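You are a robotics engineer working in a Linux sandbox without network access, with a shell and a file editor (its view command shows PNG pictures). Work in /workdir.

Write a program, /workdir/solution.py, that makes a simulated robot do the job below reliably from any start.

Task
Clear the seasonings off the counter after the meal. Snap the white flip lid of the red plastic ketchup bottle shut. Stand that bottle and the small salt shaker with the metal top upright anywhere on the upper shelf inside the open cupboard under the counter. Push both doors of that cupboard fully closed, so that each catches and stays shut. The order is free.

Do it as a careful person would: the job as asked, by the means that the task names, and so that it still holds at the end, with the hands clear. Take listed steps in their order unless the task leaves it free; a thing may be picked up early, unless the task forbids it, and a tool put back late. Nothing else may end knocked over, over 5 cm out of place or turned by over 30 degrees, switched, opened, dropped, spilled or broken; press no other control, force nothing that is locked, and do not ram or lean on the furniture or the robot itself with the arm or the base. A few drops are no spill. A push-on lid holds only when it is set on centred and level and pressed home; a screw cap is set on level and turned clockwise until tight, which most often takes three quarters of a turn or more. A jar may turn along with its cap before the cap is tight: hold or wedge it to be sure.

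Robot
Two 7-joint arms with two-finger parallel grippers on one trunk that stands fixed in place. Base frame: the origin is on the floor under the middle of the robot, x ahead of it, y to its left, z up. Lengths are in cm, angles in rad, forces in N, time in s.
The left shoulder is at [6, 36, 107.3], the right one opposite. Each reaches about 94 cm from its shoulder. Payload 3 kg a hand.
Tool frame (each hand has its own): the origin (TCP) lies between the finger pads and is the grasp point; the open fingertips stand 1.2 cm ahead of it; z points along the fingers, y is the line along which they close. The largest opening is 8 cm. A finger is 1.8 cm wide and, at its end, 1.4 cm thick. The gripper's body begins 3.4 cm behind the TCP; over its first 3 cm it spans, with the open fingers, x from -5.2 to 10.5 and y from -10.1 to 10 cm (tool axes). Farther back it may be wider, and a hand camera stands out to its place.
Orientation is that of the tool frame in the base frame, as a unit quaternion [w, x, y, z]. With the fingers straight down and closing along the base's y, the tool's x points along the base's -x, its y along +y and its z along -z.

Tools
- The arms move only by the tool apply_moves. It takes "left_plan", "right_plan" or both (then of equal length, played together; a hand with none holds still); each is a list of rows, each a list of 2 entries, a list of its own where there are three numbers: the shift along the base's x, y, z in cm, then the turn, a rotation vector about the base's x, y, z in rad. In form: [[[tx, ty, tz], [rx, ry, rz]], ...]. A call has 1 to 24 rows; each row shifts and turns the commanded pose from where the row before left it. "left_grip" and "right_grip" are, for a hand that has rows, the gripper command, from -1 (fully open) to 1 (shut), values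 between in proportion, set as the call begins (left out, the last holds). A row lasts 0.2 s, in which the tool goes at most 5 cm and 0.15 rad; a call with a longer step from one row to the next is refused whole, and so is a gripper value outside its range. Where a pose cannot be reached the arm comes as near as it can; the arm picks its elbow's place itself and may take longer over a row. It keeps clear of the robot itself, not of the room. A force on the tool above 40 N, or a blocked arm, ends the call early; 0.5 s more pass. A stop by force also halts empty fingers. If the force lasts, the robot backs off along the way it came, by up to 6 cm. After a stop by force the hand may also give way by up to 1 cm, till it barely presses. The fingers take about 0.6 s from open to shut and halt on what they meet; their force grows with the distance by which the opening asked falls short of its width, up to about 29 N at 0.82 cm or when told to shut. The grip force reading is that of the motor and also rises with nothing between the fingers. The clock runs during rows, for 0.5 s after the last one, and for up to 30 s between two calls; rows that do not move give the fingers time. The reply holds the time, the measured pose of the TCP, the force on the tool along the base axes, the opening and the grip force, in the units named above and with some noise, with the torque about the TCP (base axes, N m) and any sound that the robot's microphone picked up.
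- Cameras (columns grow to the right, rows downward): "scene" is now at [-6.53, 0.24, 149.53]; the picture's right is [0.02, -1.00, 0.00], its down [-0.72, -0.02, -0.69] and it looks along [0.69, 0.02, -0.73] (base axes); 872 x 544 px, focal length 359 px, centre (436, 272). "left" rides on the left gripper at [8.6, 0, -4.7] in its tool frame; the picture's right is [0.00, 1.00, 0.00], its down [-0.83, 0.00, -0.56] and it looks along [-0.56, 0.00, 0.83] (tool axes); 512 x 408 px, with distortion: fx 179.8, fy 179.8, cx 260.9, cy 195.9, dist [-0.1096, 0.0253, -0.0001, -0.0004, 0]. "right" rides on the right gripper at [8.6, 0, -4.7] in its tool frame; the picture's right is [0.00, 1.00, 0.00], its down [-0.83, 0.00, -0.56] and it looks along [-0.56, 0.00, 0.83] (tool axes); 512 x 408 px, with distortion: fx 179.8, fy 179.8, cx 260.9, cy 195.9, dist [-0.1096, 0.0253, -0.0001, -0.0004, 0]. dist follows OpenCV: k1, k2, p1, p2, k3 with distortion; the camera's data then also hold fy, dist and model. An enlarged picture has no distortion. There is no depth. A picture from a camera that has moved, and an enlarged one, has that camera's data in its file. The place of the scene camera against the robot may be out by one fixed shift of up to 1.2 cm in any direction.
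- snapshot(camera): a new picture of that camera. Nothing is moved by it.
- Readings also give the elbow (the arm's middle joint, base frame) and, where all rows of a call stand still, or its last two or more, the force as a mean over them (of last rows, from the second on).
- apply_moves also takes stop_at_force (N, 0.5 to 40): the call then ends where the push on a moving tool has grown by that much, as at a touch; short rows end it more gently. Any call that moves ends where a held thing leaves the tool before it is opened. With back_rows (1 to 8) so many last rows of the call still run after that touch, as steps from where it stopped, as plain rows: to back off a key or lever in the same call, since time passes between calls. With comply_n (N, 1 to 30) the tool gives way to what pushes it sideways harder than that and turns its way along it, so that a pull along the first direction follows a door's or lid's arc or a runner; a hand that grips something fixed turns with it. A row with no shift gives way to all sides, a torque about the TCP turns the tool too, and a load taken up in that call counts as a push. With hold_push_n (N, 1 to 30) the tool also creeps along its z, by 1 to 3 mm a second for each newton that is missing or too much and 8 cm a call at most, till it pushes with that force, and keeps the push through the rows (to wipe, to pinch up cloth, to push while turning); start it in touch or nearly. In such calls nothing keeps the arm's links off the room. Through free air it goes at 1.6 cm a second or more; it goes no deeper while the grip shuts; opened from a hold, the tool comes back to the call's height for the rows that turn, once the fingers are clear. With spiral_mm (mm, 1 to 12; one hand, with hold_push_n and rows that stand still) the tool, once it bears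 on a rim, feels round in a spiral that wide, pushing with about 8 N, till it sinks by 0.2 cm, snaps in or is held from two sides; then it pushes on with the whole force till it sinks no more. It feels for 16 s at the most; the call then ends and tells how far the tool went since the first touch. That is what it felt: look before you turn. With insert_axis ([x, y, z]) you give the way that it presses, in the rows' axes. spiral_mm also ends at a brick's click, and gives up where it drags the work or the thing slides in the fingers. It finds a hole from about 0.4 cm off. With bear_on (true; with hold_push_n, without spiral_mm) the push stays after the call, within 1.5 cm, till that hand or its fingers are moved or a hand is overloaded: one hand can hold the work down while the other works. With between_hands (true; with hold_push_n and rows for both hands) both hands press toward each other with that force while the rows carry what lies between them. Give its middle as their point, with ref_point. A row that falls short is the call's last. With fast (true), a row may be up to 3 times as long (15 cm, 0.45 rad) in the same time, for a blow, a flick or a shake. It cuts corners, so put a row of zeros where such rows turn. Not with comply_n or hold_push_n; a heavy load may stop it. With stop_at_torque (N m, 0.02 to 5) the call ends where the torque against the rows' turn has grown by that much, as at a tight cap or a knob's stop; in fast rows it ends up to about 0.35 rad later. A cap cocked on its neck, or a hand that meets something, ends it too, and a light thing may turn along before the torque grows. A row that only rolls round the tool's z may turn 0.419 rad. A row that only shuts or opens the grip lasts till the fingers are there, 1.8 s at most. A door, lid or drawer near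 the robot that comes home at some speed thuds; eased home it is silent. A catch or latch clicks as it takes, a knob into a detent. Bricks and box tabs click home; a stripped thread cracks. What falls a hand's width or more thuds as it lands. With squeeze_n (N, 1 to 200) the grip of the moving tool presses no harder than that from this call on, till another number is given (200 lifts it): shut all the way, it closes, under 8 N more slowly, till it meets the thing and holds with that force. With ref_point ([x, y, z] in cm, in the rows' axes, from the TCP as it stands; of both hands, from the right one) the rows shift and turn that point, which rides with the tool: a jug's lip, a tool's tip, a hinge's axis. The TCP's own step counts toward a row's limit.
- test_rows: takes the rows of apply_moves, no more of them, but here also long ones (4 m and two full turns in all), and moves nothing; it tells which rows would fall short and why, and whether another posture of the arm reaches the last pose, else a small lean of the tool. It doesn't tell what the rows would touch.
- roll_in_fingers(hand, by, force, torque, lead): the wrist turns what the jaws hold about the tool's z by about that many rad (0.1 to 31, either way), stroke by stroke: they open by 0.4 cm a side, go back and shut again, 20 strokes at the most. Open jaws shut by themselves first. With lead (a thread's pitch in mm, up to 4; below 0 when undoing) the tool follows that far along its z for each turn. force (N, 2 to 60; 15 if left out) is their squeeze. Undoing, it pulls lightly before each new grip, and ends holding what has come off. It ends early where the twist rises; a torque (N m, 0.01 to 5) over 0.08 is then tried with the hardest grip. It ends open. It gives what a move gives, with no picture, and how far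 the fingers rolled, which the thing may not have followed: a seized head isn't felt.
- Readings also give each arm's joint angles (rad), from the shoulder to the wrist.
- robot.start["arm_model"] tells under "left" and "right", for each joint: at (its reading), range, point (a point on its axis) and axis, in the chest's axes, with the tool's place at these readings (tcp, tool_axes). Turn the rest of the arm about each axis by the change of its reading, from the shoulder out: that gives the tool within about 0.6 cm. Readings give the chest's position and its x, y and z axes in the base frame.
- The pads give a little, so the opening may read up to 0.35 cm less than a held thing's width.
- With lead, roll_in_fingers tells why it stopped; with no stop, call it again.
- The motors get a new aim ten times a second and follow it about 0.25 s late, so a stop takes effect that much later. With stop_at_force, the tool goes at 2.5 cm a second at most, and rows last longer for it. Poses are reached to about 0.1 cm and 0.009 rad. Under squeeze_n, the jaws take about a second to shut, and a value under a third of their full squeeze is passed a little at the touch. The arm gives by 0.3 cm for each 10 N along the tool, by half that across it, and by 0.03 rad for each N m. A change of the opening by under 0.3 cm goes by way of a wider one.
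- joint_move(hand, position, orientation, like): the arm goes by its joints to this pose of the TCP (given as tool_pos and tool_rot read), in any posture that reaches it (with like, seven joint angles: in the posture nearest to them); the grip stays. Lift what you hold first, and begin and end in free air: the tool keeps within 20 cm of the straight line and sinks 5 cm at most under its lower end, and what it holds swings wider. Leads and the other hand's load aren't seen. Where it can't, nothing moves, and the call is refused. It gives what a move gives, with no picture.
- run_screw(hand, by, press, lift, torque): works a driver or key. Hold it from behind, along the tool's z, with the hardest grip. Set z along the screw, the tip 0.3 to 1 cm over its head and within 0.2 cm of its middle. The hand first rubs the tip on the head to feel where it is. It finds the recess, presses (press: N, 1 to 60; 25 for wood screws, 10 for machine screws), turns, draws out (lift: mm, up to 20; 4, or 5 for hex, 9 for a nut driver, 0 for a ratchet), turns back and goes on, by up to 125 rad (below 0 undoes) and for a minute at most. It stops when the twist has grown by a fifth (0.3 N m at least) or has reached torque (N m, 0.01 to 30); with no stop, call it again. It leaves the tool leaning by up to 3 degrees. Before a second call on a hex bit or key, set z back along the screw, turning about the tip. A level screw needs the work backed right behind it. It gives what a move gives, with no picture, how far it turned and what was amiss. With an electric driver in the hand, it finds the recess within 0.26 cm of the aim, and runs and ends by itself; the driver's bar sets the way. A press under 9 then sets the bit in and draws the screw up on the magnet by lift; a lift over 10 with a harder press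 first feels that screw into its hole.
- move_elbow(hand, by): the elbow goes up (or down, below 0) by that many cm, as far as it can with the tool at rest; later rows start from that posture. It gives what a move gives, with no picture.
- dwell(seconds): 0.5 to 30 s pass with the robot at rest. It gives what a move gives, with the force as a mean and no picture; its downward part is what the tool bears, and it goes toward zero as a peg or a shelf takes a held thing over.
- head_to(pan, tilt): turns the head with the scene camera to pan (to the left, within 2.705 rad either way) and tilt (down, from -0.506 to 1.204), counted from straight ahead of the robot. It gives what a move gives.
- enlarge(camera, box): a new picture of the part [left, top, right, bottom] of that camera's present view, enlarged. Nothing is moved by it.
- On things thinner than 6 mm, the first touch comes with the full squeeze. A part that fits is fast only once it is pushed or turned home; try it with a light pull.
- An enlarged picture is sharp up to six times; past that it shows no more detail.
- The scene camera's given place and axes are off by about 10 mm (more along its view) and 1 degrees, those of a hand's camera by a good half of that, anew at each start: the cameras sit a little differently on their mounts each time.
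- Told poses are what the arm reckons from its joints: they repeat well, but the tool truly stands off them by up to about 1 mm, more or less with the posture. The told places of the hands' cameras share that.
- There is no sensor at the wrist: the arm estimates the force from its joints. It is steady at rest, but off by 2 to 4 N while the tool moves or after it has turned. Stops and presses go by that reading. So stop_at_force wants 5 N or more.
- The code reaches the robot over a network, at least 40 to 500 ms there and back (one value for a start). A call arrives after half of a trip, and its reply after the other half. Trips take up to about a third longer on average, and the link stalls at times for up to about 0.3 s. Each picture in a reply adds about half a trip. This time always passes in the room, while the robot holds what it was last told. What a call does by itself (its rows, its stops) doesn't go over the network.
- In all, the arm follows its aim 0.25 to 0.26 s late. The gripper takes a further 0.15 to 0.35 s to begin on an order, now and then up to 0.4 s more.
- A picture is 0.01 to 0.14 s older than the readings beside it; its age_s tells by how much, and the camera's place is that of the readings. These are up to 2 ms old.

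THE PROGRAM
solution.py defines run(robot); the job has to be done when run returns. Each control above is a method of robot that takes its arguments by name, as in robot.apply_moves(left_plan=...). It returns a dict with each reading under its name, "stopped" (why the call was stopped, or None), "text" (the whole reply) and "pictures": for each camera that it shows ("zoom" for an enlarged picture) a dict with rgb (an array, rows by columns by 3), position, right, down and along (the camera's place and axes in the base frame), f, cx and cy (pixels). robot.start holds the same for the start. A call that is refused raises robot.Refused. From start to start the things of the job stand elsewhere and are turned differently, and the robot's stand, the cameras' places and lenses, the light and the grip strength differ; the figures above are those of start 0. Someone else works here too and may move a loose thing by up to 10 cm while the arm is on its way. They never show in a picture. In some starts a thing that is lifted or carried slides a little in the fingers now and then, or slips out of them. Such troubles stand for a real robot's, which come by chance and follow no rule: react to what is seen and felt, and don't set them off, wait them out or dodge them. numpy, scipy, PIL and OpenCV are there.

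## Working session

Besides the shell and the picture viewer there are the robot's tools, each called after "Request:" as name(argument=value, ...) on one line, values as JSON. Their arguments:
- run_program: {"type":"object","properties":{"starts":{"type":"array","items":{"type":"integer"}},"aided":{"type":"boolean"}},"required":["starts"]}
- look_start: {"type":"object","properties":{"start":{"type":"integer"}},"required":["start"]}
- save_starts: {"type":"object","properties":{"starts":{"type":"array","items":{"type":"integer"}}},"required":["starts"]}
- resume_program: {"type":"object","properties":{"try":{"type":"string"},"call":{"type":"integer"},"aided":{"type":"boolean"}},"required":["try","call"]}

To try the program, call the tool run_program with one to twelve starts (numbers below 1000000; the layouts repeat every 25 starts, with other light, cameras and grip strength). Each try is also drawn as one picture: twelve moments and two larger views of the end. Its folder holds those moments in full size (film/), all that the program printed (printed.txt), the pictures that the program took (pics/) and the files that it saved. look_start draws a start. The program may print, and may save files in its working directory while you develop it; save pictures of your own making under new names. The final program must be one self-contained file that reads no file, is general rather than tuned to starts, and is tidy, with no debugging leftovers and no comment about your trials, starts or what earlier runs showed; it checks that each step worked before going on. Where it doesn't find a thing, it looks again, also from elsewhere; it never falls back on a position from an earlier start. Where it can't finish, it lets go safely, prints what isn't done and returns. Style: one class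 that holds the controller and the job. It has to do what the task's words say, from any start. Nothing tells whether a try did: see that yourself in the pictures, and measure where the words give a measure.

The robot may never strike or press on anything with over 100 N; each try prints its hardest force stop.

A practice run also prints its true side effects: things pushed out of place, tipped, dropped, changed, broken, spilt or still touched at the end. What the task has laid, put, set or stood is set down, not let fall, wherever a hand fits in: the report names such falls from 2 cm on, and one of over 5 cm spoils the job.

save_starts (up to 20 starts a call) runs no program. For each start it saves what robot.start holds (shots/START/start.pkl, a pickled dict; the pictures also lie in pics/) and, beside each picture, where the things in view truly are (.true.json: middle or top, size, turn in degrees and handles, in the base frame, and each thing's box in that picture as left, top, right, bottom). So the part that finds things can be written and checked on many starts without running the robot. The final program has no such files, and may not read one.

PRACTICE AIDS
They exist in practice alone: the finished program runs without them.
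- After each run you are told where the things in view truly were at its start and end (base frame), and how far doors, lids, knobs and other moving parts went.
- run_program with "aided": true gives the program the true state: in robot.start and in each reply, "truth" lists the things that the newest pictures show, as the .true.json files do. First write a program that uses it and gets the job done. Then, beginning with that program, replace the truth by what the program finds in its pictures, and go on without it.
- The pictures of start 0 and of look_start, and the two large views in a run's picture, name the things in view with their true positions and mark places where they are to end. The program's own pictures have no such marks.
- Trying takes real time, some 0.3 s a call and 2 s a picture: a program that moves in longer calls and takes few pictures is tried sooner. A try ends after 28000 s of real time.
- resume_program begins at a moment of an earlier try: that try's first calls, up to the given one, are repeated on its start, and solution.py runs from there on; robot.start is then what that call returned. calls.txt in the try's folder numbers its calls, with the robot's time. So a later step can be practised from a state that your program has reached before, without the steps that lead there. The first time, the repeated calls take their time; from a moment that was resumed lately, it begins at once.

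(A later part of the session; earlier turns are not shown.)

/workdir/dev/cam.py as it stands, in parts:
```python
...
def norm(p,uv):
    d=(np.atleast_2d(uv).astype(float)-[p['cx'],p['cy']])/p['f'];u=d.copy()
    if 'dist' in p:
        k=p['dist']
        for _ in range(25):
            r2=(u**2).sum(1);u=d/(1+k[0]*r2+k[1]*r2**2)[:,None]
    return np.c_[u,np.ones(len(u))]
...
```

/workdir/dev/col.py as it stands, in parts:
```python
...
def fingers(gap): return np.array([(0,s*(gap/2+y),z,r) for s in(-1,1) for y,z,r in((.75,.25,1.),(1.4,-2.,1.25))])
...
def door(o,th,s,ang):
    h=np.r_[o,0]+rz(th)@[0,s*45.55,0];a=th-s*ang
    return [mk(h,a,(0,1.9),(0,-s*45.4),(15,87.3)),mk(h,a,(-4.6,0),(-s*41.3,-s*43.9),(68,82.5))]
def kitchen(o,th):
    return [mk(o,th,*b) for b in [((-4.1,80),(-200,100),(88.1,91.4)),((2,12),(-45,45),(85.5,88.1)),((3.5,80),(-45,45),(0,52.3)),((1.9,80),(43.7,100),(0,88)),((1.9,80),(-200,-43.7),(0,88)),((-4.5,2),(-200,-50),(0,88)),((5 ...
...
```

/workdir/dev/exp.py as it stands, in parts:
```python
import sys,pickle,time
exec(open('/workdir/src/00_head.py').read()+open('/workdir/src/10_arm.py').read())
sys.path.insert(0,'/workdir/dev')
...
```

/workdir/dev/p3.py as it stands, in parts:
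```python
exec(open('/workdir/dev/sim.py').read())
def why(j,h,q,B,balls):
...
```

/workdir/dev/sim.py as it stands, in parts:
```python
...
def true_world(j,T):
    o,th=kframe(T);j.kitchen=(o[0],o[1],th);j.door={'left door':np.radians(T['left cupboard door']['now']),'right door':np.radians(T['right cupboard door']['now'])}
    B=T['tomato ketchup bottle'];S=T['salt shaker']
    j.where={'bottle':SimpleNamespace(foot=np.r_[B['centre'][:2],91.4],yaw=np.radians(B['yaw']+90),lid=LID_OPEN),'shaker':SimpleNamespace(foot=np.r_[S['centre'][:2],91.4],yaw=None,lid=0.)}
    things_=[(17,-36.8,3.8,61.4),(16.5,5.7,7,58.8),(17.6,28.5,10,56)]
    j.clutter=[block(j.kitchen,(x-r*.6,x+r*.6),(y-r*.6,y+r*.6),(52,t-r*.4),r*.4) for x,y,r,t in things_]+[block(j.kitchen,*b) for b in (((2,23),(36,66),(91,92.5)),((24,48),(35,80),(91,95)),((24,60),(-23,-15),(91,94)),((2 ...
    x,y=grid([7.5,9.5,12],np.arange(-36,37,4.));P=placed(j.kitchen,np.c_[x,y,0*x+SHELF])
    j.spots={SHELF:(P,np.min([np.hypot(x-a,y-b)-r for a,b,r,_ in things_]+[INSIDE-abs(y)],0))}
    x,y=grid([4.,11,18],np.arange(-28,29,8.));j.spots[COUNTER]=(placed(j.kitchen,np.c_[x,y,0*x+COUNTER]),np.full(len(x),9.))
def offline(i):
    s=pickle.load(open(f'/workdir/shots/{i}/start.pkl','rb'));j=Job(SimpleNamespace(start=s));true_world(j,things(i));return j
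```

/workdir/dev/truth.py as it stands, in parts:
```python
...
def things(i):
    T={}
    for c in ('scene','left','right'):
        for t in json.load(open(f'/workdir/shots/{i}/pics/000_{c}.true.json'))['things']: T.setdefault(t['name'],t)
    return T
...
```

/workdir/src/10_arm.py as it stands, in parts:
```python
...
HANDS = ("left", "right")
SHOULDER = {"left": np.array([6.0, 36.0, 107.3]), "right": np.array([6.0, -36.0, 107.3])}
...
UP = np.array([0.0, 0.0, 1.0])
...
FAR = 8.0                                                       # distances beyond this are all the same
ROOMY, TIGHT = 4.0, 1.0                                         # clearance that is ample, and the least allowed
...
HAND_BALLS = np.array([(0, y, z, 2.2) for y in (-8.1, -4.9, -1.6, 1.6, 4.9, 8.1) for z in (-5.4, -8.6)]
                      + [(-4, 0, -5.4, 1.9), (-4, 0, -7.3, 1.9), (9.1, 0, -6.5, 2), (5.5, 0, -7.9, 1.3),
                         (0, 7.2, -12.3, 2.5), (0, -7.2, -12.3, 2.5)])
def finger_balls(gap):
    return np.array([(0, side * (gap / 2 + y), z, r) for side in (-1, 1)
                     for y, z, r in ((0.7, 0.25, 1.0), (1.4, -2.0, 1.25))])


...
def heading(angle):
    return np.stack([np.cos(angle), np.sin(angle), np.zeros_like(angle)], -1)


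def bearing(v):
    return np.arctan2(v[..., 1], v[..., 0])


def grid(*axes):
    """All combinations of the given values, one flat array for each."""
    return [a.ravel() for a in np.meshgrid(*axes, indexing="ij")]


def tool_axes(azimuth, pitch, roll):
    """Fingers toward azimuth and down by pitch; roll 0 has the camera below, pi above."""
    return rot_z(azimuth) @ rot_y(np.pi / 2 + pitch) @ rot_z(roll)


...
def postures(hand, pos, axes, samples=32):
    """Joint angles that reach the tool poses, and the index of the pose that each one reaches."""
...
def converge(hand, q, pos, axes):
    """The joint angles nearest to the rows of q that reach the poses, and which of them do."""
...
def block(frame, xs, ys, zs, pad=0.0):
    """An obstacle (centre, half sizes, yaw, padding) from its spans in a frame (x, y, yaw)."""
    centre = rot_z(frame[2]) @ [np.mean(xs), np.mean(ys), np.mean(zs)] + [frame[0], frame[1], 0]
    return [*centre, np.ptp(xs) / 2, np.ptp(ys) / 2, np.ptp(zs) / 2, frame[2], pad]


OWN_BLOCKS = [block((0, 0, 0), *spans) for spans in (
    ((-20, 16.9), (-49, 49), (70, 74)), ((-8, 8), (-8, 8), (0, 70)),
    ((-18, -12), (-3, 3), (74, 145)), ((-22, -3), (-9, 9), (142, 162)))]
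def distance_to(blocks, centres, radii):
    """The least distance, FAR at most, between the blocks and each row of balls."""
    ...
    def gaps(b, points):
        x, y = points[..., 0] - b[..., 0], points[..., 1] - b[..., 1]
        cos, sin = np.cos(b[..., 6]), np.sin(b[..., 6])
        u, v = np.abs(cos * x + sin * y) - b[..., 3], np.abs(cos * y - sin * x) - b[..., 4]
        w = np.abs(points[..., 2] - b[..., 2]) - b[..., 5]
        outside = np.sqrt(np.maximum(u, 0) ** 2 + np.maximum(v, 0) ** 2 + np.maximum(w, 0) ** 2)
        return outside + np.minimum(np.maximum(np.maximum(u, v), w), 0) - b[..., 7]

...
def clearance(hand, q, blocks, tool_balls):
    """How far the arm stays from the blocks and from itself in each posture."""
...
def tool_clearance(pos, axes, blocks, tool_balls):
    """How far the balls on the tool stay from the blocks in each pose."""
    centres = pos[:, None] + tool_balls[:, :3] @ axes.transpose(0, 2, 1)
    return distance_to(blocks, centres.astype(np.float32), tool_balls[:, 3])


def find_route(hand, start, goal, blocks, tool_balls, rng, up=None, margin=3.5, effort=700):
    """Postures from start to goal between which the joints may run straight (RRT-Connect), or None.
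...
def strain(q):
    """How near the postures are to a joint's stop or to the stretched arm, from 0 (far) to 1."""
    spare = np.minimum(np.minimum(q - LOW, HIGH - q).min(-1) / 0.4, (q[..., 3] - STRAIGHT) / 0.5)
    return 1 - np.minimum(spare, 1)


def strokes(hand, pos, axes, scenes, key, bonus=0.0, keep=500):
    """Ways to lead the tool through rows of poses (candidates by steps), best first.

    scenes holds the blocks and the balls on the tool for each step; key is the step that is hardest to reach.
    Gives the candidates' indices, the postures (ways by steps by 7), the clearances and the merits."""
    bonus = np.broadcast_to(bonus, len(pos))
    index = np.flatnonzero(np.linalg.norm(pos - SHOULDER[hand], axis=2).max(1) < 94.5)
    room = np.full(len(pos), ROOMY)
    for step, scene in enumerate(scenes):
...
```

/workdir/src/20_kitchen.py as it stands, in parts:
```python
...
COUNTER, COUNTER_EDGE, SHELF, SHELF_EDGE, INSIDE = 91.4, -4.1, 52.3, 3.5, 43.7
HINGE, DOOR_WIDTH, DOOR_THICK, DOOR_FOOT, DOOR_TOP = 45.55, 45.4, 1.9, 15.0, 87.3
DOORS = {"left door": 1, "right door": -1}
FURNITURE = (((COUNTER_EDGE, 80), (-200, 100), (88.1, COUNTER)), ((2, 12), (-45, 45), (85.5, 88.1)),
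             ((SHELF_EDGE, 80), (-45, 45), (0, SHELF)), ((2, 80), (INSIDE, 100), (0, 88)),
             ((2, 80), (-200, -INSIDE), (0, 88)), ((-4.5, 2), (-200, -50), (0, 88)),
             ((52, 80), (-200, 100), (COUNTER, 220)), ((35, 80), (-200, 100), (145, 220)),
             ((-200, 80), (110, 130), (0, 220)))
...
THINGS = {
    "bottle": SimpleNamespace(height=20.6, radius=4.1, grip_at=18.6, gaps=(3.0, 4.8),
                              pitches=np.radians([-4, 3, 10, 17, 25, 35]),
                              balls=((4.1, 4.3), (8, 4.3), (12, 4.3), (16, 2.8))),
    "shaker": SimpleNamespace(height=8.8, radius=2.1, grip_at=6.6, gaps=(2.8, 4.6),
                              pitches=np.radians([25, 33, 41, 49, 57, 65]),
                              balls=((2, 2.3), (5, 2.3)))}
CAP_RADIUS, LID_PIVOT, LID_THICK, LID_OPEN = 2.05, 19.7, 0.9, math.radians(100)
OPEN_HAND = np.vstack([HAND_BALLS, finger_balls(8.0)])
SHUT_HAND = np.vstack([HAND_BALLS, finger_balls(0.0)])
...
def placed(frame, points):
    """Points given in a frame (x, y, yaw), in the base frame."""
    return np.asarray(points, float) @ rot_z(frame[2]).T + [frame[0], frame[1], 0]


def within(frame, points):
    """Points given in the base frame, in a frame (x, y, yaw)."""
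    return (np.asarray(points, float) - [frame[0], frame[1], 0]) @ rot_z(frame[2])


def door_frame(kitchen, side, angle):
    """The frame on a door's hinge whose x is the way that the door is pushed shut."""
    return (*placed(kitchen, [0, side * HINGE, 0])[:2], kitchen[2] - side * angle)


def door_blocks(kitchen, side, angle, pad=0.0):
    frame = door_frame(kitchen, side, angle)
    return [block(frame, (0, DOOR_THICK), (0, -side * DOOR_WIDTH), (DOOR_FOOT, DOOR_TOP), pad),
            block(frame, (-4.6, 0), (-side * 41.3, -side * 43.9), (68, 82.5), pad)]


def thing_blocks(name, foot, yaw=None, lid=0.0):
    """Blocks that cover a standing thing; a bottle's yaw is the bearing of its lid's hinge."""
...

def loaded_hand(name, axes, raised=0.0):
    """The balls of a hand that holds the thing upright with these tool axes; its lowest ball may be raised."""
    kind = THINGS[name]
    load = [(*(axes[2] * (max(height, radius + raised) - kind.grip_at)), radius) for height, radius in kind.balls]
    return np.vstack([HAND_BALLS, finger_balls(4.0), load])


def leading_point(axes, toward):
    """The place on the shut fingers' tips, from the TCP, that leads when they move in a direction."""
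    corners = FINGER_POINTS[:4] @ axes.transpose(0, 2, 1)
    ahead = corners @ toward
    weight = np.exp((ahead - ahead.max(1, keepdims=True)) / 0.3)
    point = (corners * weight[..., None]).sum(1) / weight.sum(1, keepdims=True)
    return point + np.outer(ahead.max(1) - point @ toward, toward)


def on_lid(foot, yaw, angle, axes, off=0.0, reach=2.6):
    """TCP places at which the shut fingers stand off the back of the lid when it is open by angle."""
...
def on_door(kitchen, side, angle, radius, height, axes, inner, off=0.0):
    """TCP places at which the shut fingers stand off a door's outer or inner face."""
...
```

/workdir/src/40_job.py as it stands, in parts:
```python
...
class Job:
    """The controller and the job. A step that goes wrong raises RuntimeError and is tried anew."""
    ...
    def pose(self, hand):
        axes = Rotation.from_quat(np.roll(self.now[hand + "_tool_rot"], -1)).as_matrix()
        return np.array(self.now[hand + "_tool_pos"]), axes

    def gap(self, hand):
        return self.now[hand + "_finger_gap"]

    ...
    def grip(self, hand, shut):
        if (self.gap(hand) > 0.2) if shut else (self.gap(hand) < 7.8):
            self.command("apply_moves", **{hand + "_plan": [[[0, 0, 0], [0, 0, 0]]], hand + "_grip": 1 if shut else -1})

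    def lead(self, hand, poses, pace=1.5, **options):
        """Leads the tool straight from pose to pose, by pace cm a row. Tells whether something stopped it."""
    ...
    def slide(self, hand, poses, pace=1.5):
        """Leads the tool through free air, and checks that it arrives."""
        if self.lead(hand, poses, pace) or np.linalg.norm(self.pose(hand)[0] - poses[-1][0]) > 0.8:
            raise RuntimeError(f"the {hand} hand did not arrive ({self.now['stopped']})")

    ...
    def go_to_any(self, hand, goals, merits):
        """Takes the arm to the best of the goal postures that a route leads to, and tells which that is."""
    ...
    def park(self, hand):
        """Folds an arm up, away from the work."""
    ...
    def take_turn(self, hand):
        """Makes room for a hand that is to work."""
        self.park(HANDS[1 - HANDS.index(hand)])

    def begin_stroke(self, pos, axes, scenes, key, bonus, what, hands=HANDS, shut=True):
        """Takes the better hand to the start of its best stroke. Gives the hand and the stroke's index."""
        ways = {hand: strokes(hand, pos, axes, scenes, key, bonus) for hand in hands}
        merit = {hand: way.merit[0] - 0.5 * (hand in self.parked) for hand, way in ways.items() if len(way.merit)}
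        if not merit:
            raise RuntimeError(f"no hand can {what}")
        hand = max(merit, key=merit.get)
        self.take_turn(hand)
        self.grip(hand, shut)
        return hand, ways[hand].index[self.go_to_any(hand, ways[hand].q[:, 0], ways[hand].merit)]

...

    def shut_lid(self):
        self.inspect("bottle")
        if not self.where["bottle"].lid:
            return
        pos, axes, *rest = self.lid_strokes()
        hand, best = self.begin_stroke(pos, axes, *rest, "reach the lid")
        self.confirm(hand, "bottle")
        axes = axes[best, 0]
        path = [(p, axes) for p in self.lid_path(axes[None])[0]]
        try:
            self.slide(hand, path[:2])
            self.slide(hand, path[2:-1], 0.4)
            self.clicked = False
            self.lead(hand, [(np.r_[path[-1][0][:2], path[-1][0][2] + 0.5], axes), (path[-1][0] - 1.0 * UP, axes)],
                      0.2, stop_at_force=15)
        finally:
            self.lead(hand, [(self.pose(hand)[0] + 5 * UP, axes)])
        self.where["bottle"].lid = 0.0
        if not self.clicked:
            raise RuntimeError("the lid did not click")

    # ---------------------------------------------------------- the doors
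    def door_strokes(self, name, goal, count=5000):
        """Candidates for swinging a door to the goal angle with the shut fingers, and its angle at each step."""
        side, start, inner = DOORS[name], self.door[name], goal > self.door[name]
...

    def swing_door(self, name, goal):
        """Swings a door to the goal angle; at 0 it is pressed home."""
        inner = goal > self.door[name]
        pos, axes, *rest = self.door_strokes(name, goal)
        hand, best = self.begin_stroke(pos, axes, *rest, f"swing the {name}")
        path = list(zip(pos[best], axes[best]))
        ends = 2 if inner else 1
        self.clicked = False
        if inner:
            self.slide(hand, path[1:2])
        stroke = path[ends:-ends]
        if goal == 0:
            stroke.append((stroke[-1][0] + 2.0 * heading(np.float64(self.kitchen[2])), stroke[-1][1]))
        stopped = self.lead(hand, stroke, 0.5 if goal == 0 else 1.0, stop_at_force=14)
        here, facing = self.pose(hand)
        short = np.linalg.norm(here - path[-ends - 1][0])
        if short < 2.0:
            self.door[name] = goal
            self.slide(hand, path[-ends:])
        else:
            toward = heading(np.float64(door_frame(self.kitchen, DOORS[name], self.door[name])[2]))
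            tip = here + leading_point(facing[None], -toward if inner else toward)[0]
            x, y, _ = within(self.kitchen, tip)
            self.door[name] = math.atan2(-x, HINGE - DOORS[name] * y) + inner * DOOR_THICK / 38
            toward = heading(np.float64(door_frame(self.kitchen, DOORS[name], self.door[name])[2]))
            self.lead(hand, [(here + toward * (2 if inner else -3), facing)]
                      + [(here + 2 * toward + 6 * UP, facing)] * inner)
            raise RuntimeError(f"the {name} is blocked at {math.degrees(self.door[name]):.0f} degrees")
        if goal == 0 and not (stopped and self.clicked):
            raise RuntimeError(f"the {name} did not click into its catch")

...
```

```bash
cd /workdir; python3 - <<'EOF'
s=open('src/10_arm.py').read()
s=s[:s.index("def strokes(")]+'''def strokes(hand, plan, least, keep=400):
    """Ways to lead the tool through the poses of a plan's candidates, best first.

    The plan holds pos and axes (candidates by steps), the blocks and the tool's balls for each step (scenes),
    the step that is hardest to reach (key) and a bonus for each candidate."""
    pos, scenes, key = plan.pos, plan.scenes, plan.key
    axes = np.broadcast_to(plan.axes, pos.shape + (3,))
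    index = np.flatnonzero((np.linalg.norm(pos - SHOULDER[hand], axis=2).max(1) < 94.5) & (plan.bonus > -FAR))
    room = np.full(len(pos), ROOMY)
    for step, scene in enumerate(scenes):
        room[index] = np.minimum(room[index], tool_clearance(pos[index, step], axes[index, step], *scene))
        index = index[room[index] > least]
    q, reached = postures(hand, pos[index, key], axes[index, key], 20)
    index = index[reached]
    room = np.minimum(room[index], clearance(hand, q, *scenes[key]))
    order = np.argsort(-(room - strain(q) + plan.bonus[index]))
    order = order[room[order] > least]
    seen, rank = {}, np.zeros(len(order))
    for n, i in enumerate(index[order]):
        rank[n] = seen[i] = seen.get(i, -1) + 1
    order = order[np.argsort(np.arange(len(order)) * (1 + rank), kind="stable")[:keep]]
    index, room, way = index[order], room[order], np.repeat(q[order, None], len(scenes), 1)
    for step in [*range(key + 1, len(scenes)), *range(key - 1, -1, -1)]:
        if len(index):
            before = way[:, step + (1 if step < key else -1)]
            q, good = converge(hand, before, pos[index, step], axes[index, step])
            way[:, step], room = q, np.minimum(room, clearance(hand, q, *scenes[step]))
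            good &= (np.abs(q - before).max(1) < 0.7) & (room > least)
            index, room, way = index[good], room[good], way[good]
    merit = room - strain(way).max(1) + plan.bonus[index]
    order = np.argsort(-merit)
    index = index[order]
    return SimpleNamespace(index=index, pos=pos[index], axes=axes[index], q=way[order], room=room[order],
                           merit=merit[order])


def search(hand, make_plan, low, high, rng, count=2500):
    """The best strokes among the plans made from random choices between low and high, refined round the best."""
    choices, kept = rng.uniform(low, high, (count, len(low))), []
    for least, spread in ((-2.0, 0.07), (-0.5, 0.03), (TIGHT, 0.0)):
        ways = strokes(hand, make_plan(*choices.T), least)
        ways.choice = choices[ways.index]
        kept.append(picked(ways, ways.room > TIGHT))
        if not len(ways.q) or np.sum(kept[-1].merit > ROOMY - 0.7) > 40:
            break
        choices = ways.choice[rng.integers(min(len(ways.q), 50), size=count // 4)]
        choices = np.clip(choices + spread * np.subtract(high, low) * rng.normal(size=choices.shape), low, high)
    ways = SimpleNamespace(**{key: np.concatenate([getattr(part, key) for part in kept]) for key in vars(ways)})
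    return picked(ways, np.argsort(-ways.merit))


def picked(ways, which):
    return SimpleNamespace(**{key: values[which] for key, values in vars(ways).items()})
'''
open('src/10_arm.py','w').write(s)

s=open('src/20_kitchen.py').read()
s=s.replace("pitches=np.radians([-4, 3, 10, 17, 25, 35]),","pitches=(-0.2, 0.75),").replace("pitches=np.radians([25, 33, 41, 49, 57, 65]),","pitches=(0.25, 1.2),")
a=s.index("def loaded_hand(");b=s.index("def leading_point(")
s=s[:a]+'''def loaded_hand(name, axes):
    """The balls of a hand that holds the thing upright with these tool axes."""
    kind = THINGS[name]
    load = [(*(axes[2] * (height - kind.grip_at)), radius) for height, radius in kind.balls]
    return np.vstack([HAND_BALLS, finger_balls(4.0), load])


def grip_style(pitch, flip):
    """A whole number for the way a hand holds a thing: its pitch in steps, and whether the camera is above."""
    return 2 * np.round(pitch / PITCH_STEP).astype(int) + (flip > 0.5)


def style_axes(azimuth, style):
    return tool_axes(azimuth, style // 2 * PITCH_STEP, style % 2 * np.pi)


'''+s[b:]
s=s.replace("OPEN_HAND =","PITCH_STEP = 0.06\nOPEN_HAND =")
open('src/20_kitchen.py','w').write(s)

s=open('src/40_job.py').read()
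s=s[:s.index("    def begin_stroke(")]+'''    def best_ways(self, make_plan, low, high):
        """The better hand for a stroke, and its ways to make it; None if neither hand can."""
        found = {hand: search(hand, make_plan, low, high, self.rng) for hand in HANDS}
        merit = {hand: ways.merit[0] - 0.4 * (hand in self.parked) for hand, ways in found.items() if len(ways.q)}
        hand = max(merit, key=merit.get, default=None)
        return hand, found.get(hand)

    def begin(self, hand, ways, shut):
        """Takes a hand to the start of one of its strokes, and gives that stroke."""
        self.take_turn(hand)
        self.grip(hand, shut)
        return picked(ways, self.go_to_any(hand, ways.q[:, 0], ways.merit))

    # ---------------------------------------------------------- the lid
    def lid_path(self, axes):
        """The TCP's way down behind the lid, round with it and onto the cap."""
        bottle = self.where["bottle"]
        foot, yaw, angle = bottle.foot, bottle.yaw, bottle.lid
        behind = on_lid(foot, yaw, angle, axes, off=1.0)
        arc = [on_lid(foot, yaw, a, axes) for a in np.linspace(angle, min(angle, 0.35), 7)]
        return np.stack([behind + 4 * UP, behind, *arc, on_lid(foot, yaw, 0, axes, reach=2.3)], 1)

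    def lid_ways(self):
        bottle = self.where["bottle"]
        scene = self.blocks(without=["bottle"]), SHUT_HAND
        shut, opened = (thing_blocks("bottle", bottle.foot, bottle.yaw, lid) for lid in (0, bottle.lid))

        def make_plan(azimuth, pitch, flip):
            axes = tool_axes(azimuth, pitch, np.pi * (flip > 0.5))
            pos = self.lid_path(axes)[:, [0, 1, 4, 9]]
            near = np.min([tool_clearance(pos[:, step], axes, own, HAND_BALLS)
                           for step, own in ((1, opened), (2, shut), (3, shut))], 0)
            hooked = np.maximum(axes[:, :, 2] @ heading(np.float64(bottle.yaw)), 0)
            bonus = np.where(near > 0.5, np.minimum(near - 1.5, 0) - 2 * hooked - np.abs(pitch - 0.9) / 2, -FAR)
            return SimpleNamespace(pos=pos, axes=axes[:, None], scenes=[scene] * 4, key=0, bonus=bonus)

        return self.best_ways(make_plan, [-np.pi, 0.4, 0], [np.pi, 1.4, 1])

    # ---------------------------------------------------------- the doors
    def door_ways(self, name, goal):
        """Ways to swing a door to the goal angle with the shut fingers."""
        side, start, inner = DOORS[name], self.door[name], goal > self.door[name]
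        angles = np.r_[start, start, np.linspace(start, goal, int(abs(goal - start) / 0.16) + 2), goal, goal]
        off, back = np.zeros((2, len(angles)))
        off[[0, 1, -2, -1]], back[[0, -1]] = 1.5 if inner else 2.5, 5
        blocks, scenes = self.blocks(without=[name]), []
        for angle, stand_off in zip(angles, off):
            leaf, handle = door_blocks(self.kitchen, side, angle)
            leaf[7] = -1.2
            scenes.append((blocks + [leaf, handle], SHUT_HAND if stand_off else HAND_BALLS))

        def make_plan(radius, height, slant, pitch, roll, follows):
            height, pos, axes = np.minimum(height, DOOR_TOP - 1.8), [], []
            for step, angle in enumerate(angles):
                facing = self.kitchen[2] - side * (follows * angle + (1 - follows) * (start + goal) / 2)
                axes.append(tool_axes(facing + np.pi * inner + slant, pitch, roll))
                pos.append(on_door(self.kitchen, side, angle, radius, height, axes[-1], inner, off[step])
                           - back[step] * axes[-1][:, :, 2])
            bonus = np.minimum(radius - 30, 0) / 12 - np.maximum(radius - 40, 0) / 5 - np.abs(slant) * np.cos(pitch) / 2
            return SimpleNamespace(pos=np.stack(pos, 1), axes=np.stack(axes, 1), scenes=scenes, key=len(pos) // 2,
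                                   bonus=bonus)

        slant = 1.9 if inner else 1.2
        hand, ways = self.best_ways(make_plan, [32 if inner else 14, 44, -slant, -0.2, -np.pi, 0],
                                    [43, 94, slant, 1.7 if goal else 1.1, np.pi, 1])
        return hand, ways, angles

    def widest(self, name):
        """How far a door can open before it nears the robot's body."""
        side = DOORS[name]
        for angle in np.arange(self.door[name], np.pi / 2, 0.02):
            edge = placed(door_frame(self.kitchen, side, angle),
                          [[0, -side * DOOR_WIDTH, 72], [-4.6, -side * 43, 72], [0, -side * 38, 72]])
            if distance_to(OWN_BLOCKS, edge[None], np.zeros(3))[0] < 3:
                return angle
        return max(np.pi / 2, self.door[name])

    # ---------------------------------------------------------- carrying
    def grasps(self, hand, name, without=()):
        """Ways to reach for a thing, take it and lift it."""
        kind, thing = THINGS[name], self.where[name]
        first, last = (int(grip_style(np.float64(pitch), 0)) for pitch in kind.pitches)
        azimuth, style = grid(bearing(thing.foot - SHOULDER[hand]) + np.arange(-1.9, 1.91, 0.12),
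                              np.arange(first, last + 2))
        axes = style_axes(azimuth, style)
        at = np.tile(thing.foot + kind.grip_at * UP, (len(axes), 1))
        own = thing_blocks(name, thing.foot, thing.yaw, thing.lid)
        near = np.minimum(tool_clearance(at, axes, own, HAND_BALLS), tool_clearance(at, axes, own, OPEN_HAND) - 0.0)
        bonus = np.where(near > 0, np.minimum(near - 0.8, 0), -FAR)
        if thing.lid:
            bonus = np.where(np.cos(azimuth - thing.yaw) > 0.8, bonus, -FAR)
        pos = np.stack([at - 8 * axes[:, :, 2], at - 4 * axes[:, :, 2], at, at + 4 * UP], 1)
        scene = self.blocks(without=[name, *without]), OPEN_HAND
        ways = strokes(hand, SimpleNamespace(pos=pos, axes=axes[:, None], scenes=[scene] * 4, key=2, bonus=bonus),
                       TIGHT, keep=2500)
        ways.style = style[ways.index]
        return ways

    def free_space(self, feet, without=()):
        """How far places on one level are from the nearest thing on that level."""
        blocks = self.clutter + [block(self.kitchen, *spans) for spans in FURNITURE[3:5]]
        for name, thing in self.where.items():
            if name not in without:
                blocks = blocks + thing_blocks(name, thing.foot, thing.yaw)
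        return distance_to(blocks, (feet[:, None] + 2.5 * UP).astype(np.float32), [0.0])

    def settings(self, hand, name, level, grasps, door=None, liking=None):
        """Ways to bring a thing to a free place on the shelf or the counter, set it down and leave it."""
        kind = THINGS[name]
        grasp_merit = {style: grasps.merit[grasps.style == style].max() for style in set(grasps.style)}
        scene = self.blocks(without=[name], door=door), OPEN_HAND
        edge = (SHELF_EDGE if level == SHELF else COUNTER_EDGE) + kind.radius
        heights, radii = np.array(kind.balls).T

        def make_plan(x, y, azimuth, pitch, flip):
            feet, style = placed(self.kitchen, np.stack([x, y, np.full(len(x), level)], 1)), grip_style(pitch, flip)
            axes, at = style_axes(self.kitchen[2] + azimuth, style), feet + kind.grip_at * UP
            back = -10 * heading(self.kitchen[2] + azimuth) * (level == SHELF)
            pos = np.stack([at + 3.5 * UP + back, at + 2.5 * UP, at, at - 4 * axes[:, :, 2], at - 8 * axes[:, :, 2]], 1)
            space = self.free_space(feet, [name]) - kind.radius
            entering = distance_to(scene[0], (feet + back)[:, None] + np.outer(heights + 3.5, UP), radii)
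            bonus = (np.minimum(space - 3.5, 0) / 1.5 + np.minimum(x - edge - 2, 0) + np.minimum(entering - 3, 0)
                     + np.minimum([grasp_merit.get(s, -FAR) for s in style], ROOMY) - ROOMY)
            bonus = np.where((space > 1.2) & (entering > TIGHT), bonus + (liking(feet) if liking else 0), -FAR)
            return SimpleNamespace(pos=pos, axes=axes[:, None], scenes=[scene] * 5, key=1, bonus=bonus)

        pitches = np.array([min(grasp_merit) // 2 - 0.5, max(grasp_merit) // 2 + 0.5]) * PITCH_STEP
        low, high = [edge + 0.8, -36, -1.3, pitches[0], 0], [edge + (8 if level == SHELF else 20), 36, 1.3, pitches[1], 1]
        ways = search(hand, make_plan, low, high, self.rng, 5000)
        ways.style, ways.foot = grip_style(*ways.choice.T[3:]), ways.pos[:, 2] - kind.grip_at * UP
        return ways

    def transfers(self, name, level, without=(), door=None, liking=None):
        """For each hand that can move a thing to that level, its grasps and its settings."""
        found = {}
        for hand in HANDS:
            grasps = self.grasps(hand, name, without)
            settings = self.settings(hand, name, level, grasps, door, liking) if len(grasps.q) else grasps
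            if len(settings.q):
                found[hand] = SimpleNamespace(grasps=grasps, settings=settings)
        return found
'''
open('src/40_job.py','w').write(s)
s=open('dev/sim.py').read()
a=s.index("    x,y=grid([7.5");b=s.index("def offline")
open('dev/sim.py','w').write(s[:a]+s[b:])
EOF
cat > dev/p1.py <<'EOF'
exec(open('/workdir/dev/sim.py').read())
m=lambda r:' %s%4.1f'%(r[0][0],r[1].merit[0]) if r[0] else '     -'
for i in map(int,sys.argv[1:]):
    j=offline(i);t=time.time();line=f'{i:2d} lid'+m(j.lid_ways())
    j.where['bottle'].lid=0.
    w=j.widest('left door');line+=' wide %3.0f'%np.degrees(w)+m(j.door_ways('left door',min(w,np.radians(55))))+' | R'
    for a,b in((1.57,.95),(.95,.4),(.4,0)):
        j.door['right door']=a;line+=m(j.door_ways('right door',b))
    j.door['right door']=0;line+=' | L'
    for a,b in((min(w,1.),.4),(.4,0)):
        j.door['left door']=a;line+=m(j.door_ways('left door',b))
    j.door={'left door':np.radians(20),'right door':np.pi/2};t1=time.time()
    for a in (20,min(55,np.degrees(w))):
      line+=' ||';worst=9
      for n in THINGS:
        f=j.transfers(n,SHELF,without=list(THINGS),door={'left door':np.radians(a)});line+=' '+n[0]+''.join('%5.1f'%f[h].settings.merit[0] if h in f else '    -' for h in HANDS);worst=min(worst,max([v.settings.merit[0] for v in f.values()],default=0))
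      if worst>2.5: break
    print(line,' %.0f %.0f s'%(t1-t,time.time()-t1),flush=True)
EOF
export OMP_NUM_THREADS=1 OPENBLAS_NUM_THREADS=1; (python3 dev/p1.py $(seq 0 12) > /tmp/a.txt 2>&1 &  python3 dev/p1.py $(seq 13 24) > /tmp/b.txt 2>&1; wait); cat /tmp/a.txt /tmp/b.txt
```

```text
 0 lid r 3.9 wide  90 l 1.9 | R r 3.8 r 4.0 l 3.8 | L l 3.9 l 3.8 || b  3.3  3.7 s  3.1    -  8 2 s
 1 lid l 4.0 wide  50 r 1.8 | R r 3.9 r 4.0 r 3.8 | L r 4.0 r 2.7 || b -0.8    - s    -    - || b  1.7    - s  3.6    -  7 3 s
 2 lid r 4.0 wide  66 r 1.7 | R r 3.7 r 3.7 r 3.8 | L r 4.0 r 3.7 || b    -  3.7 s    -  3.8  9 2 s
 3 lid l 1.0 wide  90 l 2.5 | R l 3.9 l 4.0 l 3.9 | L l 3.8 l 3.8 || b  4.0    - s  3.7    -  8 1 s
 4 lid l 4.0 wide  59 l 1.8 | R r 3.9 r 4.0 r 3.8 | L r 4.0 l 3.6 || b -0.7    - s    -    - || b  3.4    - s  3.3    -  7 2 s
 5 lid r 4.0 wide  66 l 1.7 | R r 3.6 r 3.8 r 3.7 | L r 4.0 r 3.6 || b    -  4.0 s    -  3.8  9 3 s
 6 lid r 3.9 wide  90 l 2.0 | R l 3.7 l 4.0 l 3.9 | L l 3.8 l 3.8 || b  3.4  3.7 s  3.3    -  9 2 s
 7 lid r 2.6 wide  90 r 1.7 | R r 3.7 r 3.5 r 3.5 | L r 3.9 r 3.9 || b    -  4.0 s    -  3.8  6 2 s
 8 lid l 3.8 wide  90 l 1.6 | R r 4.0 r 3.9 r 3.8 | L r 4.0 r 3.9 || b    -  3.9 s    -  3.8  7 2 s
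 9 lid l 4.0 wide  42 l 2.7 | R r 4.0 l 4.0 l 3.9 | L l 3.8 l 3.7 || b  4.0    - s  3.9    -  6 2 s
10 lid r 4.0 wide  90 l 2.5 | R l 3.8 l 4.0 l 3.8 | L l 3.8 l 3.8 || b  4.0  3.9 s  3.7  3.7  9 3 s
11 lid l 4.0 wide  59 l 1.9 | R r 3.9 r 4.0 r 3.8 | L r 3.9 l 3.6 || b    -    - s    -    - || b  1.6    - s  2.4    -  8 3 s
12 lid l 4.0 wide  90 l 2.6 | R l 4.0 l 4.0 l 3.9 | L l 3.9 l 3.8 || b  3.9    - s  3.9    -  8 2 s
13 lid l 4.0 wide  90 l 2.1 | R r 3.8 l 4.0 l 3.8 | L l 3.9 l 3.8 || b  3.3    - s  2.9    -  8 1 s
14 lid l 4.0 wide  50 r 1.8 | R r 3.9 r 4.0 r 3.8 | L r 4.0 r 2.7 || b -0.8    - s    -    - || b  2.6    - s  3.6  0.5  8 3 s
15 lid l 4.0 wide  66 l 1.7 | R r 3.6 r 3.8 r 3.7 | L r 4.0 r 3.7 || b    -    - s    -  3.9 || b -0.3    - s    -  3.8  9 3 s
16 lid l 4.0 wide  34 l 2.6 | R l 3.6 l 4.0 l 3.8 | L l 2.6 l 1.6 || b  4.0    - s  3.9    -  5 2 s
17 lid l 4.0 wide  50 r 1.9 | R r 3.9 r 4.0 r 3.8 | L r 3.9 l 2.6 || b  0.4    - s -1.0    - || b  3.3    - s  3.7    -  8 3 s
18 lid l 4.0 wide  33 l 2.7 | R r 4.0 r 4.0 l 3.9 | L l 3.8 l 3.8 || b  3.9    - s  3.7    -  5 2 s
19 lid l 4.0 wide  59 r 2.0 | R r 3.7 r 4.0 r 3.9 | L r 4.0 r 3.4 || b    -  3.7 s    -    - || b    -  3.8 s -0.3    -  7 3 s
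20 lid r 3.5 wide  90 r 1.8 | R r 4.0 r 3.9 r 3.8 | L l 4.0 r 3.8 || b    -  3.3 s    -  3.8  7 2 s
21 lid l 4.0 wide  90 l 2.7 | R l 3.9 l 4.0 r 3.8 | L l 3.9 l 3.9 || b  4.0  2.2 s  4.0  0.9  8 3 s
22 lid l 4.0 wide  42 l 2.6 | R r 4.0 l 4.0 l 3.9 | L l 3.8 l 3.7 || b  4.0    - s  3.9    -  6 2 s
23 lid r 4.0 wide  52 l 1.8 | R r 3.8 r 3.7 r 3.8 | L r 4.0 l 3.7 || b    -  3.9 s    -  3.3  10 3 s
24 lid l 4.0 wide  90 l 1.8 | R r 4.0 l 3.7 r 3.7 | L r 4.0 r 3.8 || b    -  3.4 s    -  3.4  8 2 s
```

```bash
cd /workdir; python3 - <<'EOF'
s=open('src/40_job.py').read()
s=s.replace('''    # ---------------------------------------------------------- the doors
''','''    def shut_lid(self):
        self.inspect("bottle")
        if not self.where["bottle"].lid:
            return
        hand, ways = self.lid_ways()
        if not hand or ways.merit[0] < 0.5:
            self.bring_nearer("bottle", HANDS)
            raise RuntimeError("the bottle had to be brought nearer first")
        axes = self.begin(hand, ways, shut=True).axes[0]
        self.confirm(hand, "bottle")
        path = [(pos, axes) for pos in self.lid_path(axes[None])[0]]
        try:
            self.slide(hand, path[:2])
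            self.slide(hand, path[2:-1], 0.4)
            self.clicked = False
            self.lead(hand, [(path[-1][0] + 0.6 * UP, axes), (path[-1][0] - 1.0 * UP, axes)], 0.2, stop_at_force=15)
        finally:
            self.lead(hand, [(self.pose(hand)[0] + 5 * UP, axes)])
        if not self.clicked:
            raise RuntimeError("the lid did not click")
        self.where["bottle"].lid = 0.0

    # ---------------------------------------------------------- the doors
''')
s=s.replace('''    def widest(self, name):''','''    def swing_door(self, name, goal):
        """Swings a door to the goal angle; at 0 it is pressed home."""
        hand, ways, angles = self.door_ways(name, goal)
        if not hand:
            raise RuntimeError(f"no hand can swing the {name}")
        way = self.begin(hand, ways, shut=True)
        path = list(zip(way.pos, way.axes))
        inward = heading(np.float64(self.kitchen[2]))
        home = [(way.pos[-3] + 2.0 * inward, way.axes[-3])] * (goal == 0)
        self.clicked = False
        stopped = self.lead(hand, path[1:-2] + home, 0.5, stop_at_force=14)
        here, axes = self.pose(hand)
        fine = np.linspace(2, len(path) - 3, 100)
        apart = np.linalg.norm(np.stack([np.interp(fine, range(len(path)), p) for p in way.pos.T], 1) - here, axis=1)
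        self.door[name] = float(np.interp(fine[np.argmin(apart)], range(len(path)), angles))
        if abs(self.door[name] - goal) > 0.07:
            off = way.pos[1] - way.pos[2]
            self.lead(hand, [(here + off, axes), (here + off - 5 * axes[:, 2], axes)])
            raise RuntimeError(f"the {name} is blocked at {math.degrees(self.door[name]):.0f} degrees")
        self.door[name] = goal
        self.lead(hand, path[-2:])
        if goal == 0 and not (stopped and self.clicked):
            raise RuntimeError(f"the {name} did not click into its catch")

    def shut_door(self, name):
        while self.door[name] > 0.5:
            self.swing_door(name, max(self.door[name] - 0.62, 0.35))
        self.swing_door(name, 0.0)

    def widest(self, name):''')
s=s.replace('''        grasp_merit = {style: grasps.merit[grasps.style == style].max() for style in set(grasps.style)}
''','')
s=s.replace("def settings(self, hand, name, level, grasps, door=None, liking=None):","def settings(self, hand, name, level, grasp_merit, door=None, liking=None):")
s=s[:s.index("    def transfers(")]+'''    def transfer(self, name, level, without=(), door=None, liking=None):
        """The better hand's grasps and settings for moving a thing to that level; None if no hand can."""
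        best = None
        for hand in HANDS:
            grasps = self.grasps(hand, name, without)
            merits = {style: grasps.merit[grasps.style == style].max() for style in set(grasps.style)}
            settings = self.settings(hand, name, level, merits, door, liking) if merits else grasps
            if len(settings.q):
                merit = settings.merit[0] - 0.3 * (hand in self.parked)
                if not best or merit > best.merit:
                    best = SimpleNamespace(name=name, level=level, liking=liking, hand=hand, grasps=grasps,
                                           settings=settings, merit=merit)
        return best

    def leaving_room(self, name, later):
        """A liking for places on the shelf that leave the later transfer its best ways."""
        ways, radius = picked(later.settings, slice(300)), THINGS[name].radius
        ys, loss = np.arange(-36, 37, 2.0), []
        for y in ys:
            foot = placed(self.kitchen, [SHELF_EDGE + radius + 2.5, y, SHELF])
            blocks = thing_blocks(name, foot)
            room = np.min([tool_clearance(ways.pos[:, step], ways.axes[:, step], blocks, OPEN_HAND)
                           for step in range(4)], 0)
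            room = np.minimum(room, np.linalg.norm(ways.foot - foot, axis=1) - radius - THINGS[later.name].radius)
            loss.append(max((ways.merit + np.minimum(room - ways.room, 0)).max() - ways.merit[0], -4))
        return lambda feet: np.interp(within(self.kitchen, feet)[:, 1], ys, loss)

    def check_hold(self, hand):
        name = self.load[hand].name
        if not THINGS[name].gaps[0] < self.gap(hand) < THINGS[name].gaps[1]:
            raise RuntimeError(f"the {name} is not in the fingers (opening {self.gap(hand):.1f} cm)")

    def choose_grasp(self, plan):
        """The best of a transfer's grasps from which a route leads on to one of its settings."""
        grasps, settings = plan.grasps, picked(plan.settings, slice(200))
        apart = np.linalg.norm(grasps.q[:, None, -1] - settings.q[:, 0], axis=2)
        best = np.array([grasps.merit[grasps.style == style].max() for style in settings.style])
        worth = np.where(grasps.style[:, None] == settings.style,
                         settings.merit + grasps.merit[:, None] - best - 0.3 * apart, -np.inf)
        blocks = self.blocks(plan.hand, without=[plan.name])
        for _ in range(8):
            i, j = np.unravel_index(np.argmax(worth), worth.shape)
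            axes = grasps.axes[i, 0]
            if np.isfinite(worth[i, j]) and find_route(plan.hand, grasps.q[i, -1], settings.q[j, 0], blocks,
                                                       loaded_hand(plan.name, axes), self.rng, axes[2], effort=300):
                return picked(grasps, [i])
            worth -= 1.5 * np.outer(np.linalg.norm(grasps.q[:, -1] - grasps.q[i, -1], axis=1) < 1,
                                    np.linalg.norm(settings.q[:, 0] - settings.q[j, 0], axis=1) < 1)
        raise RuntimeError(f"no route for carrying the {plan.name}")

    def pick_up(self, plan):
        hand, name, kind = plan.hand, plan.name, THINGS[plan.name]
        self.take_turn(hand)
        grasp = self.begin(hand, self.choose_grasp(plan), shut=False)
        self.confirm(hand, name)
        axes, at = grasp.axes[0], self.where[name].foot + kind.grip_at * UP
        self.slide(hand, [(at - 5 * axes[:, 2], axes), (at, axes)])
        self.grip(hand, shut=True)
        self.load[hand] = SimpleNamespace(name=name, style=int(grasp.style), up=axes[2], thing=self.where.pop(name),
                                          balls=loaded_hand(name, axes), azimuth=bearing(axes[:, 2]))
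        self.check_hold(hand)
        self.lead(hand, [(at + 4 * UP, axes)], 1.0)
        self.check_hold(hand)

    def set_down(self, hand, level, liking=None):
        load = self.load[hand]
        ways = self.settings(hand, load.name, level, {load.style: ROOMY}, liking=liking)
        if not len(ways.q):
            raise RuntimeError(f"no place for the {load.name}")
        way = picked(ways, self.go_to_any(hand, ways.q[:, 0], ways.merit))
        axes = way.axes[0]
        self.slide(hand, [(way.pos[1], axes)])
        self.check_hold(hand)
        touched = self.lead(hand, [(way.pos[2] - 1.2 * UP, axes)], 0.25, stop_at_force=6)
        self.check_hold(hand)
        here = self.pose(hand)[0]
        if not touched:
            raise RuntimeError(f"the {load.name} did not meet anything to stand on")
        self.grip(hand, shut=False)
        thing, self.load[hand] = load.thing, None
        thing.foot = np.r_[here[:2], level]
        if thing.yaw is not None:
            thing.yaw += bearing(axes[:, 2]) - load.azimuth
        self.where[load.name] = thing
        self.slide(hand, [(here - 8 * axes[:, 2], axes)])
        self.confirm(hand, load.name)

    def bring_nearer(self, name, hands):
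        """Moves a thing on the counter to where these hands reach it with ease."""
        def liking(feet):
            reach = np.min([np.linalg.norm((feet - SHOULDER[hand])[:, :2], axis=1) for hand in hands], 0)
            return -np.abs(reach - 62) / 8

        plan = self.transfer(name, COUNTER, liking=liking)
        if not plan:
            raise RuntimeError(f"no hand can move the {name}")
        self.pick_up(plan)
        self.set_down(plan.hand, COUNTER, liking)

    def shelf_merit(self, hand, name, door=None):
        """How well a hand could set a thing on the shelf if it held it the best way."""
        first, last = (int(grip_style(np.float64(pitch), 0)) for pitch in THINGS[name].pitches)
        ways = self.settings(hand, name, SHELF, dict.fromkeys(range(first, last + 2), ROOMY), door)
        return ways.merit[0] if len(ways.q) else -FAR

    def make_way(self, names):
        """Opens a door that is ajar farther, if that makes the shelf much easier to reach."""
        def ease(door):
            plans = [self.transfer(name, SHELF, without=names, door=door) for name in names]
            return sum(min(plan.merit, 2.8) if plan else -1 for plan in plans)

        name = min(DOORS, key=self.door.get)
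        now, widest = ease({}), self.widest(name)
        if now < 2.5 * len(names):
            angles = [a for a in {min(0.8, widest), min(0.95, widest)} if a > self.door[name] + 0.15]
            gains = {angle: ease({name: angle}) - now - 0.2 * angle for angle in angles}
            if gains and max(gains.values()) > 0.8:
                self.swing_door(name, max(gains, key=gains.get))

    def stow_next(self, names):
        """Takes one of these things from the counter to the shelf, or nearer to a hand that can."""
        plans = {name: self.transfer(name, SHELF) for name in names}
        name = max(names, key=lambda n: min(plans[n].merit, 2.5) + 0.3 * (n == "shaker") if plans[n] else -FAR)
        self.inspect(name)
        others = [other for other in names if other != name]
        later = self.transfer(others[0], SHELF, without=[name]) if others else None
        liking = self.leaving_room(name, later) if later else None
        plan = self.transfer(name, SHELF, liking=liking)
        if not plans[name] or plans[name].merit < 0.8:
            merits = {hand: self.shelf_merit(hand, name) for hand in HANDS}
            hand = max(merits, key=merits.get)
            far = np.linalg.norm((self.where[name].foot - SHOULDER[hand])[:2]) > 78
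            if far and merits[hand] > (plan.merit + 0.7 if plan else -FAR):
                return self.bring_nearer(name, [hand])
        if not plan:
            raise RuntimeError(f"no hand can take the {name} to the shelf")
        self.pick_up(plan)
        self.set_down(plan.hand, SHELF, liking)

    def stow(self):
        for _ in range(6):
            names = [name for name in THINGS if self.where[name].foot[2] == COUNTER]
            if not names:
                return
            self.make_way(names)
            self.stow_next(names)
'''
open('src/40_job.py','w').write(s)
EOF
cat > dev/aided.py <<'EOF'
exec(open('/workdir/dev/sim.py').read())
NAMES={'bottle':'tomato ketchup bottle','shaker':'salt shaker'}
class Aided(Job):
    def tell(s):
        T={t['name']:t for t in s.now.get('truth',[])}
        return ' '.join(f"{n[0]}{T[v]['centre']} tilt {T[v]['tilt']}" for n,v in NAMES.items() if v in T)+' '+str([T[k]['now'] for k in T if 'now' in T[k] and ('door' in k or 'lid' in k)])
    def command(s,control,**a):
        r=Job.command(s,control,**a);h=a.get('hand') or ('left' if 'left_plan' in a else 'right')
        s.log.write(f"{s.now['clock']:6.1f} {control[:5]} {h[0]} p{s.now[h+'_tool_pos']} gap {s.now[h+'_finger_gap']} F{s.now[h+'_force']} {s.now.get('heard','')} {(r or '')[:70]} | {s.tell()}\n");s.log.flush()
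        return r
    def see(s,name,cams):
        for c in cams:
            T={t['name']:t for t in s.robot.snapshot(camera=c)['truth']}
            if NAMES[name] in T:
                t=T[NAMES[name]];w=s.where.setdefault(name,SimpleNamespace(foot=None,yaw=None,lid=0.));old=w.foot;w.foot=np.r_[t['centre'][:2],COUNTER if t['centre'][2]>80 else SHELF]
                if t['tilt']>5: print('TILTED',name,t)
                if name=='bottle':
                    w.yaw=np.radians(t['yaw']+90);l=T.get('tomato ketchup bottle flip lid');w.lid=np.radians(l['now']) if l else w.lid
                return np.linalg.norm(old-w.foot) if old is not None else 0
        raise RuntimeError('not seen '+name)
    def inspect(s,name): s.see(name,['scene','left','right'])
    def confirm(s,hand,name):
        d=s.see(name,[hand,'scene'])
        if d>1: raise RuntimeError(f'{name} moved by {d:.1f}')
    def attempt(s,f,*a):
        for _ in range(3):
            try: s.log.write(f'== {f.__name__} {a}\n');return f(*a)
            except RuntimeError as e:
                print('TROUBLE',round(s.now['clock']),f.__name__,e);s.log.write(f'TROUBLE {e}\n')
                for h in HANDS:
                    if s.load[h]:
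                        n=s.load[h].name;s.robot.snapshot(camera=h);s.robot.snapshot(camera='scene');s.command('dwell',seconds=1) ;return
    def run(s):
        s.log=open('log.txt','w');c=[t['centre'] for t in s.now['truth'] if t['name']==NAMES['bottle']][0]
        i=int(np.argmin([np.linalg.norm(np.array(things(i)[NAMES['bottle']]['centre'])-c) for i in range(25)]));true_world(s,things(i))
        s.attempt(s.shut_lid);s.attempt(s.stow)
        if any(s.load.values()): return
        for d in ('right door','left door'): s.attempt(s.shut_door,d)
        for h in HANDS: s.park(h)
def run(robot): Aided(robot).run()
EOF
echo "exec(open('/workdir/dev/aided.py').read())" > solution.py
```

```text
(no output)
```

Request:
run_program(starts=[0,1], aided=true)

```text
start 0: the program crashed; ended at 123 s after 61 calls; force stops 0; side effects: none; picture: runs/010_start0/film.png
truly, at the start (base frame, cm): tomato ketchup bottle flip lid middle [82.9, 4.6, 113.0], turned to 100.0 degrees (shut 0.0, open 150.0); tomato ketchup bottle middle [80.8, 6.3, 101.2], turned -129.0 degrees; top cupboard shelf top [101.0, 16.7, 52.3], turned -90.0 degrees; salt shaker middle [71.5, 33.0, 95.8], turned 22.0 degrees; left cupboard door middle [64.4, 40.5, 51.3], turned to 20.0 degrees (shut 0.0, open 108.0); right cupboard door middle [48.5, -28.0, 51.3], turned to 90.0 degrees (shut 0.0, open 108.0)
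truly, at the end (base frame, cm): tomato ketchup bottle flip lid middle [80.9, -7.7, 72.3], turned to -0.0 degrees (shut 0.0, open 150.0); tomato ketchup bottle middle [80.9, -7.7, 62.0], turned -138.0 degrees; top cupboard shelf top [101.0, 16.7, 52.3], turned -90.0 degrees; salt shaker middle [79.2, 7.9, 56.7], turned -44.0 degrees; left cupboard door middle [64.4, 40.5, 51.3], turned to 20.0 degrees (shut 0.0, open 108.0); right cupboard door middle [48.5, -28.0, 51.3], turned to 90.0 degrees (shut 0.0, open 108.0)
truly, parts that move: tomato ketchup bottle flip lid turns from 0 (shut) to 150 (open) degrees: 100 at the start, -0 to 100 on the way, -0 at the end; left cupboard door turns from 0 (shut) to 108 (open) degrees: 20 at the start, 20 to 20 on the way, 20 at the end; right cupboard door turns from 0 (shut) to 108 (open) degrees: 90 at the start, 90 to 90 on the way, 90 at the end; kitchen scale tare button slides from 0 (shut) to 2 (open) mm: -0 at the start, -0 to -0 on the way, -0 at the end
Traceback (most recent call last):
  File "<string>", line 40, in run
  File "<string>", line 38, in run
  File "<string>", line 27, in attempt
  File "<string>", line 740, in shut_door
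  File "<string>", line 722, in swing_door
TypeError: can't multiply sequence by non-int of type 'numpy.bool'

start 1: the program crashed; ended at 34 s after 14 calls; force stops 0; side effects: none; picture: runs/010_start1/film.png
truly, at the start (base frame, cm): tomato ketchup bottle flip lid middle [72.6, 33.8, 113.0], turned to 100.0 degrees (shut 0.0, open 150.0); tomato ketchup bottle middle [74.7, 32.0, 101.2], turned 48.0 degrees; salt shaker middle [82.9, 24.9, 95.8], turned -16.0 degrees; left cupboard door middle [38.0, 24.7, 51.3], turned to 20.0 degrees (shut 0.0, open 108.0); right cupboard door middle [75.3, -35.0, 51.3], turned to 90.0 degrees (shut 0.0, open 108.0)
truly, at the end (base frame, cm): tomato ketchup bottle flip lid middle [74.7, 31.9, 111.4], turned to -0.0 degrees (shut 0.0, open 150.0); tomato ketchup bottle middle [74.7, 32.0, 101.2], turned 48.0 degrees; salt shaker middle [82.9, 24.9, 95.8], turned -16.0 degrees; left cupboard door middle [38.0, 24.7, 51.3], turned to 20.0 degrees (shut 0.0, open 108.0); right cupboard door middle [75.3, -35.0, 51.3], turned to 90.0 degrees (shut 0.0, open 108.0)
truly, parts that move: tomato ketchup bottle flip lid turns from 0 (shut) to 150 (open) degrees: 100 at the start, -0 to 100 on the way, -0 at the end; left cupboard door turns from 0 (shut) to 108 (open) degrees: 20 at the start, 20 to 20 on the way, 20 at the end; right cupboard door turns from 0 (shut) to 108 (open) degrees: 90 at the start, 90 to 90 on the way, 90 at the end; kitchen scale tare button slides from 0 (shut) to 2 (open) mm: -0 at the start, -0 to -0 on the way, -0 at the end
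Traceback (most recent call last):
  File "<string>", line 40, in run
  File "<string>", line 36, in run
  File "<string>", line 27, in attempt
  File "<string>", line 951, in stow
  File "<string>", line 924, in make_way
  File "<string>", line 722, in swing_door
TypeError: can't multiply sequence by non-int of type 'numpy.bool'
```

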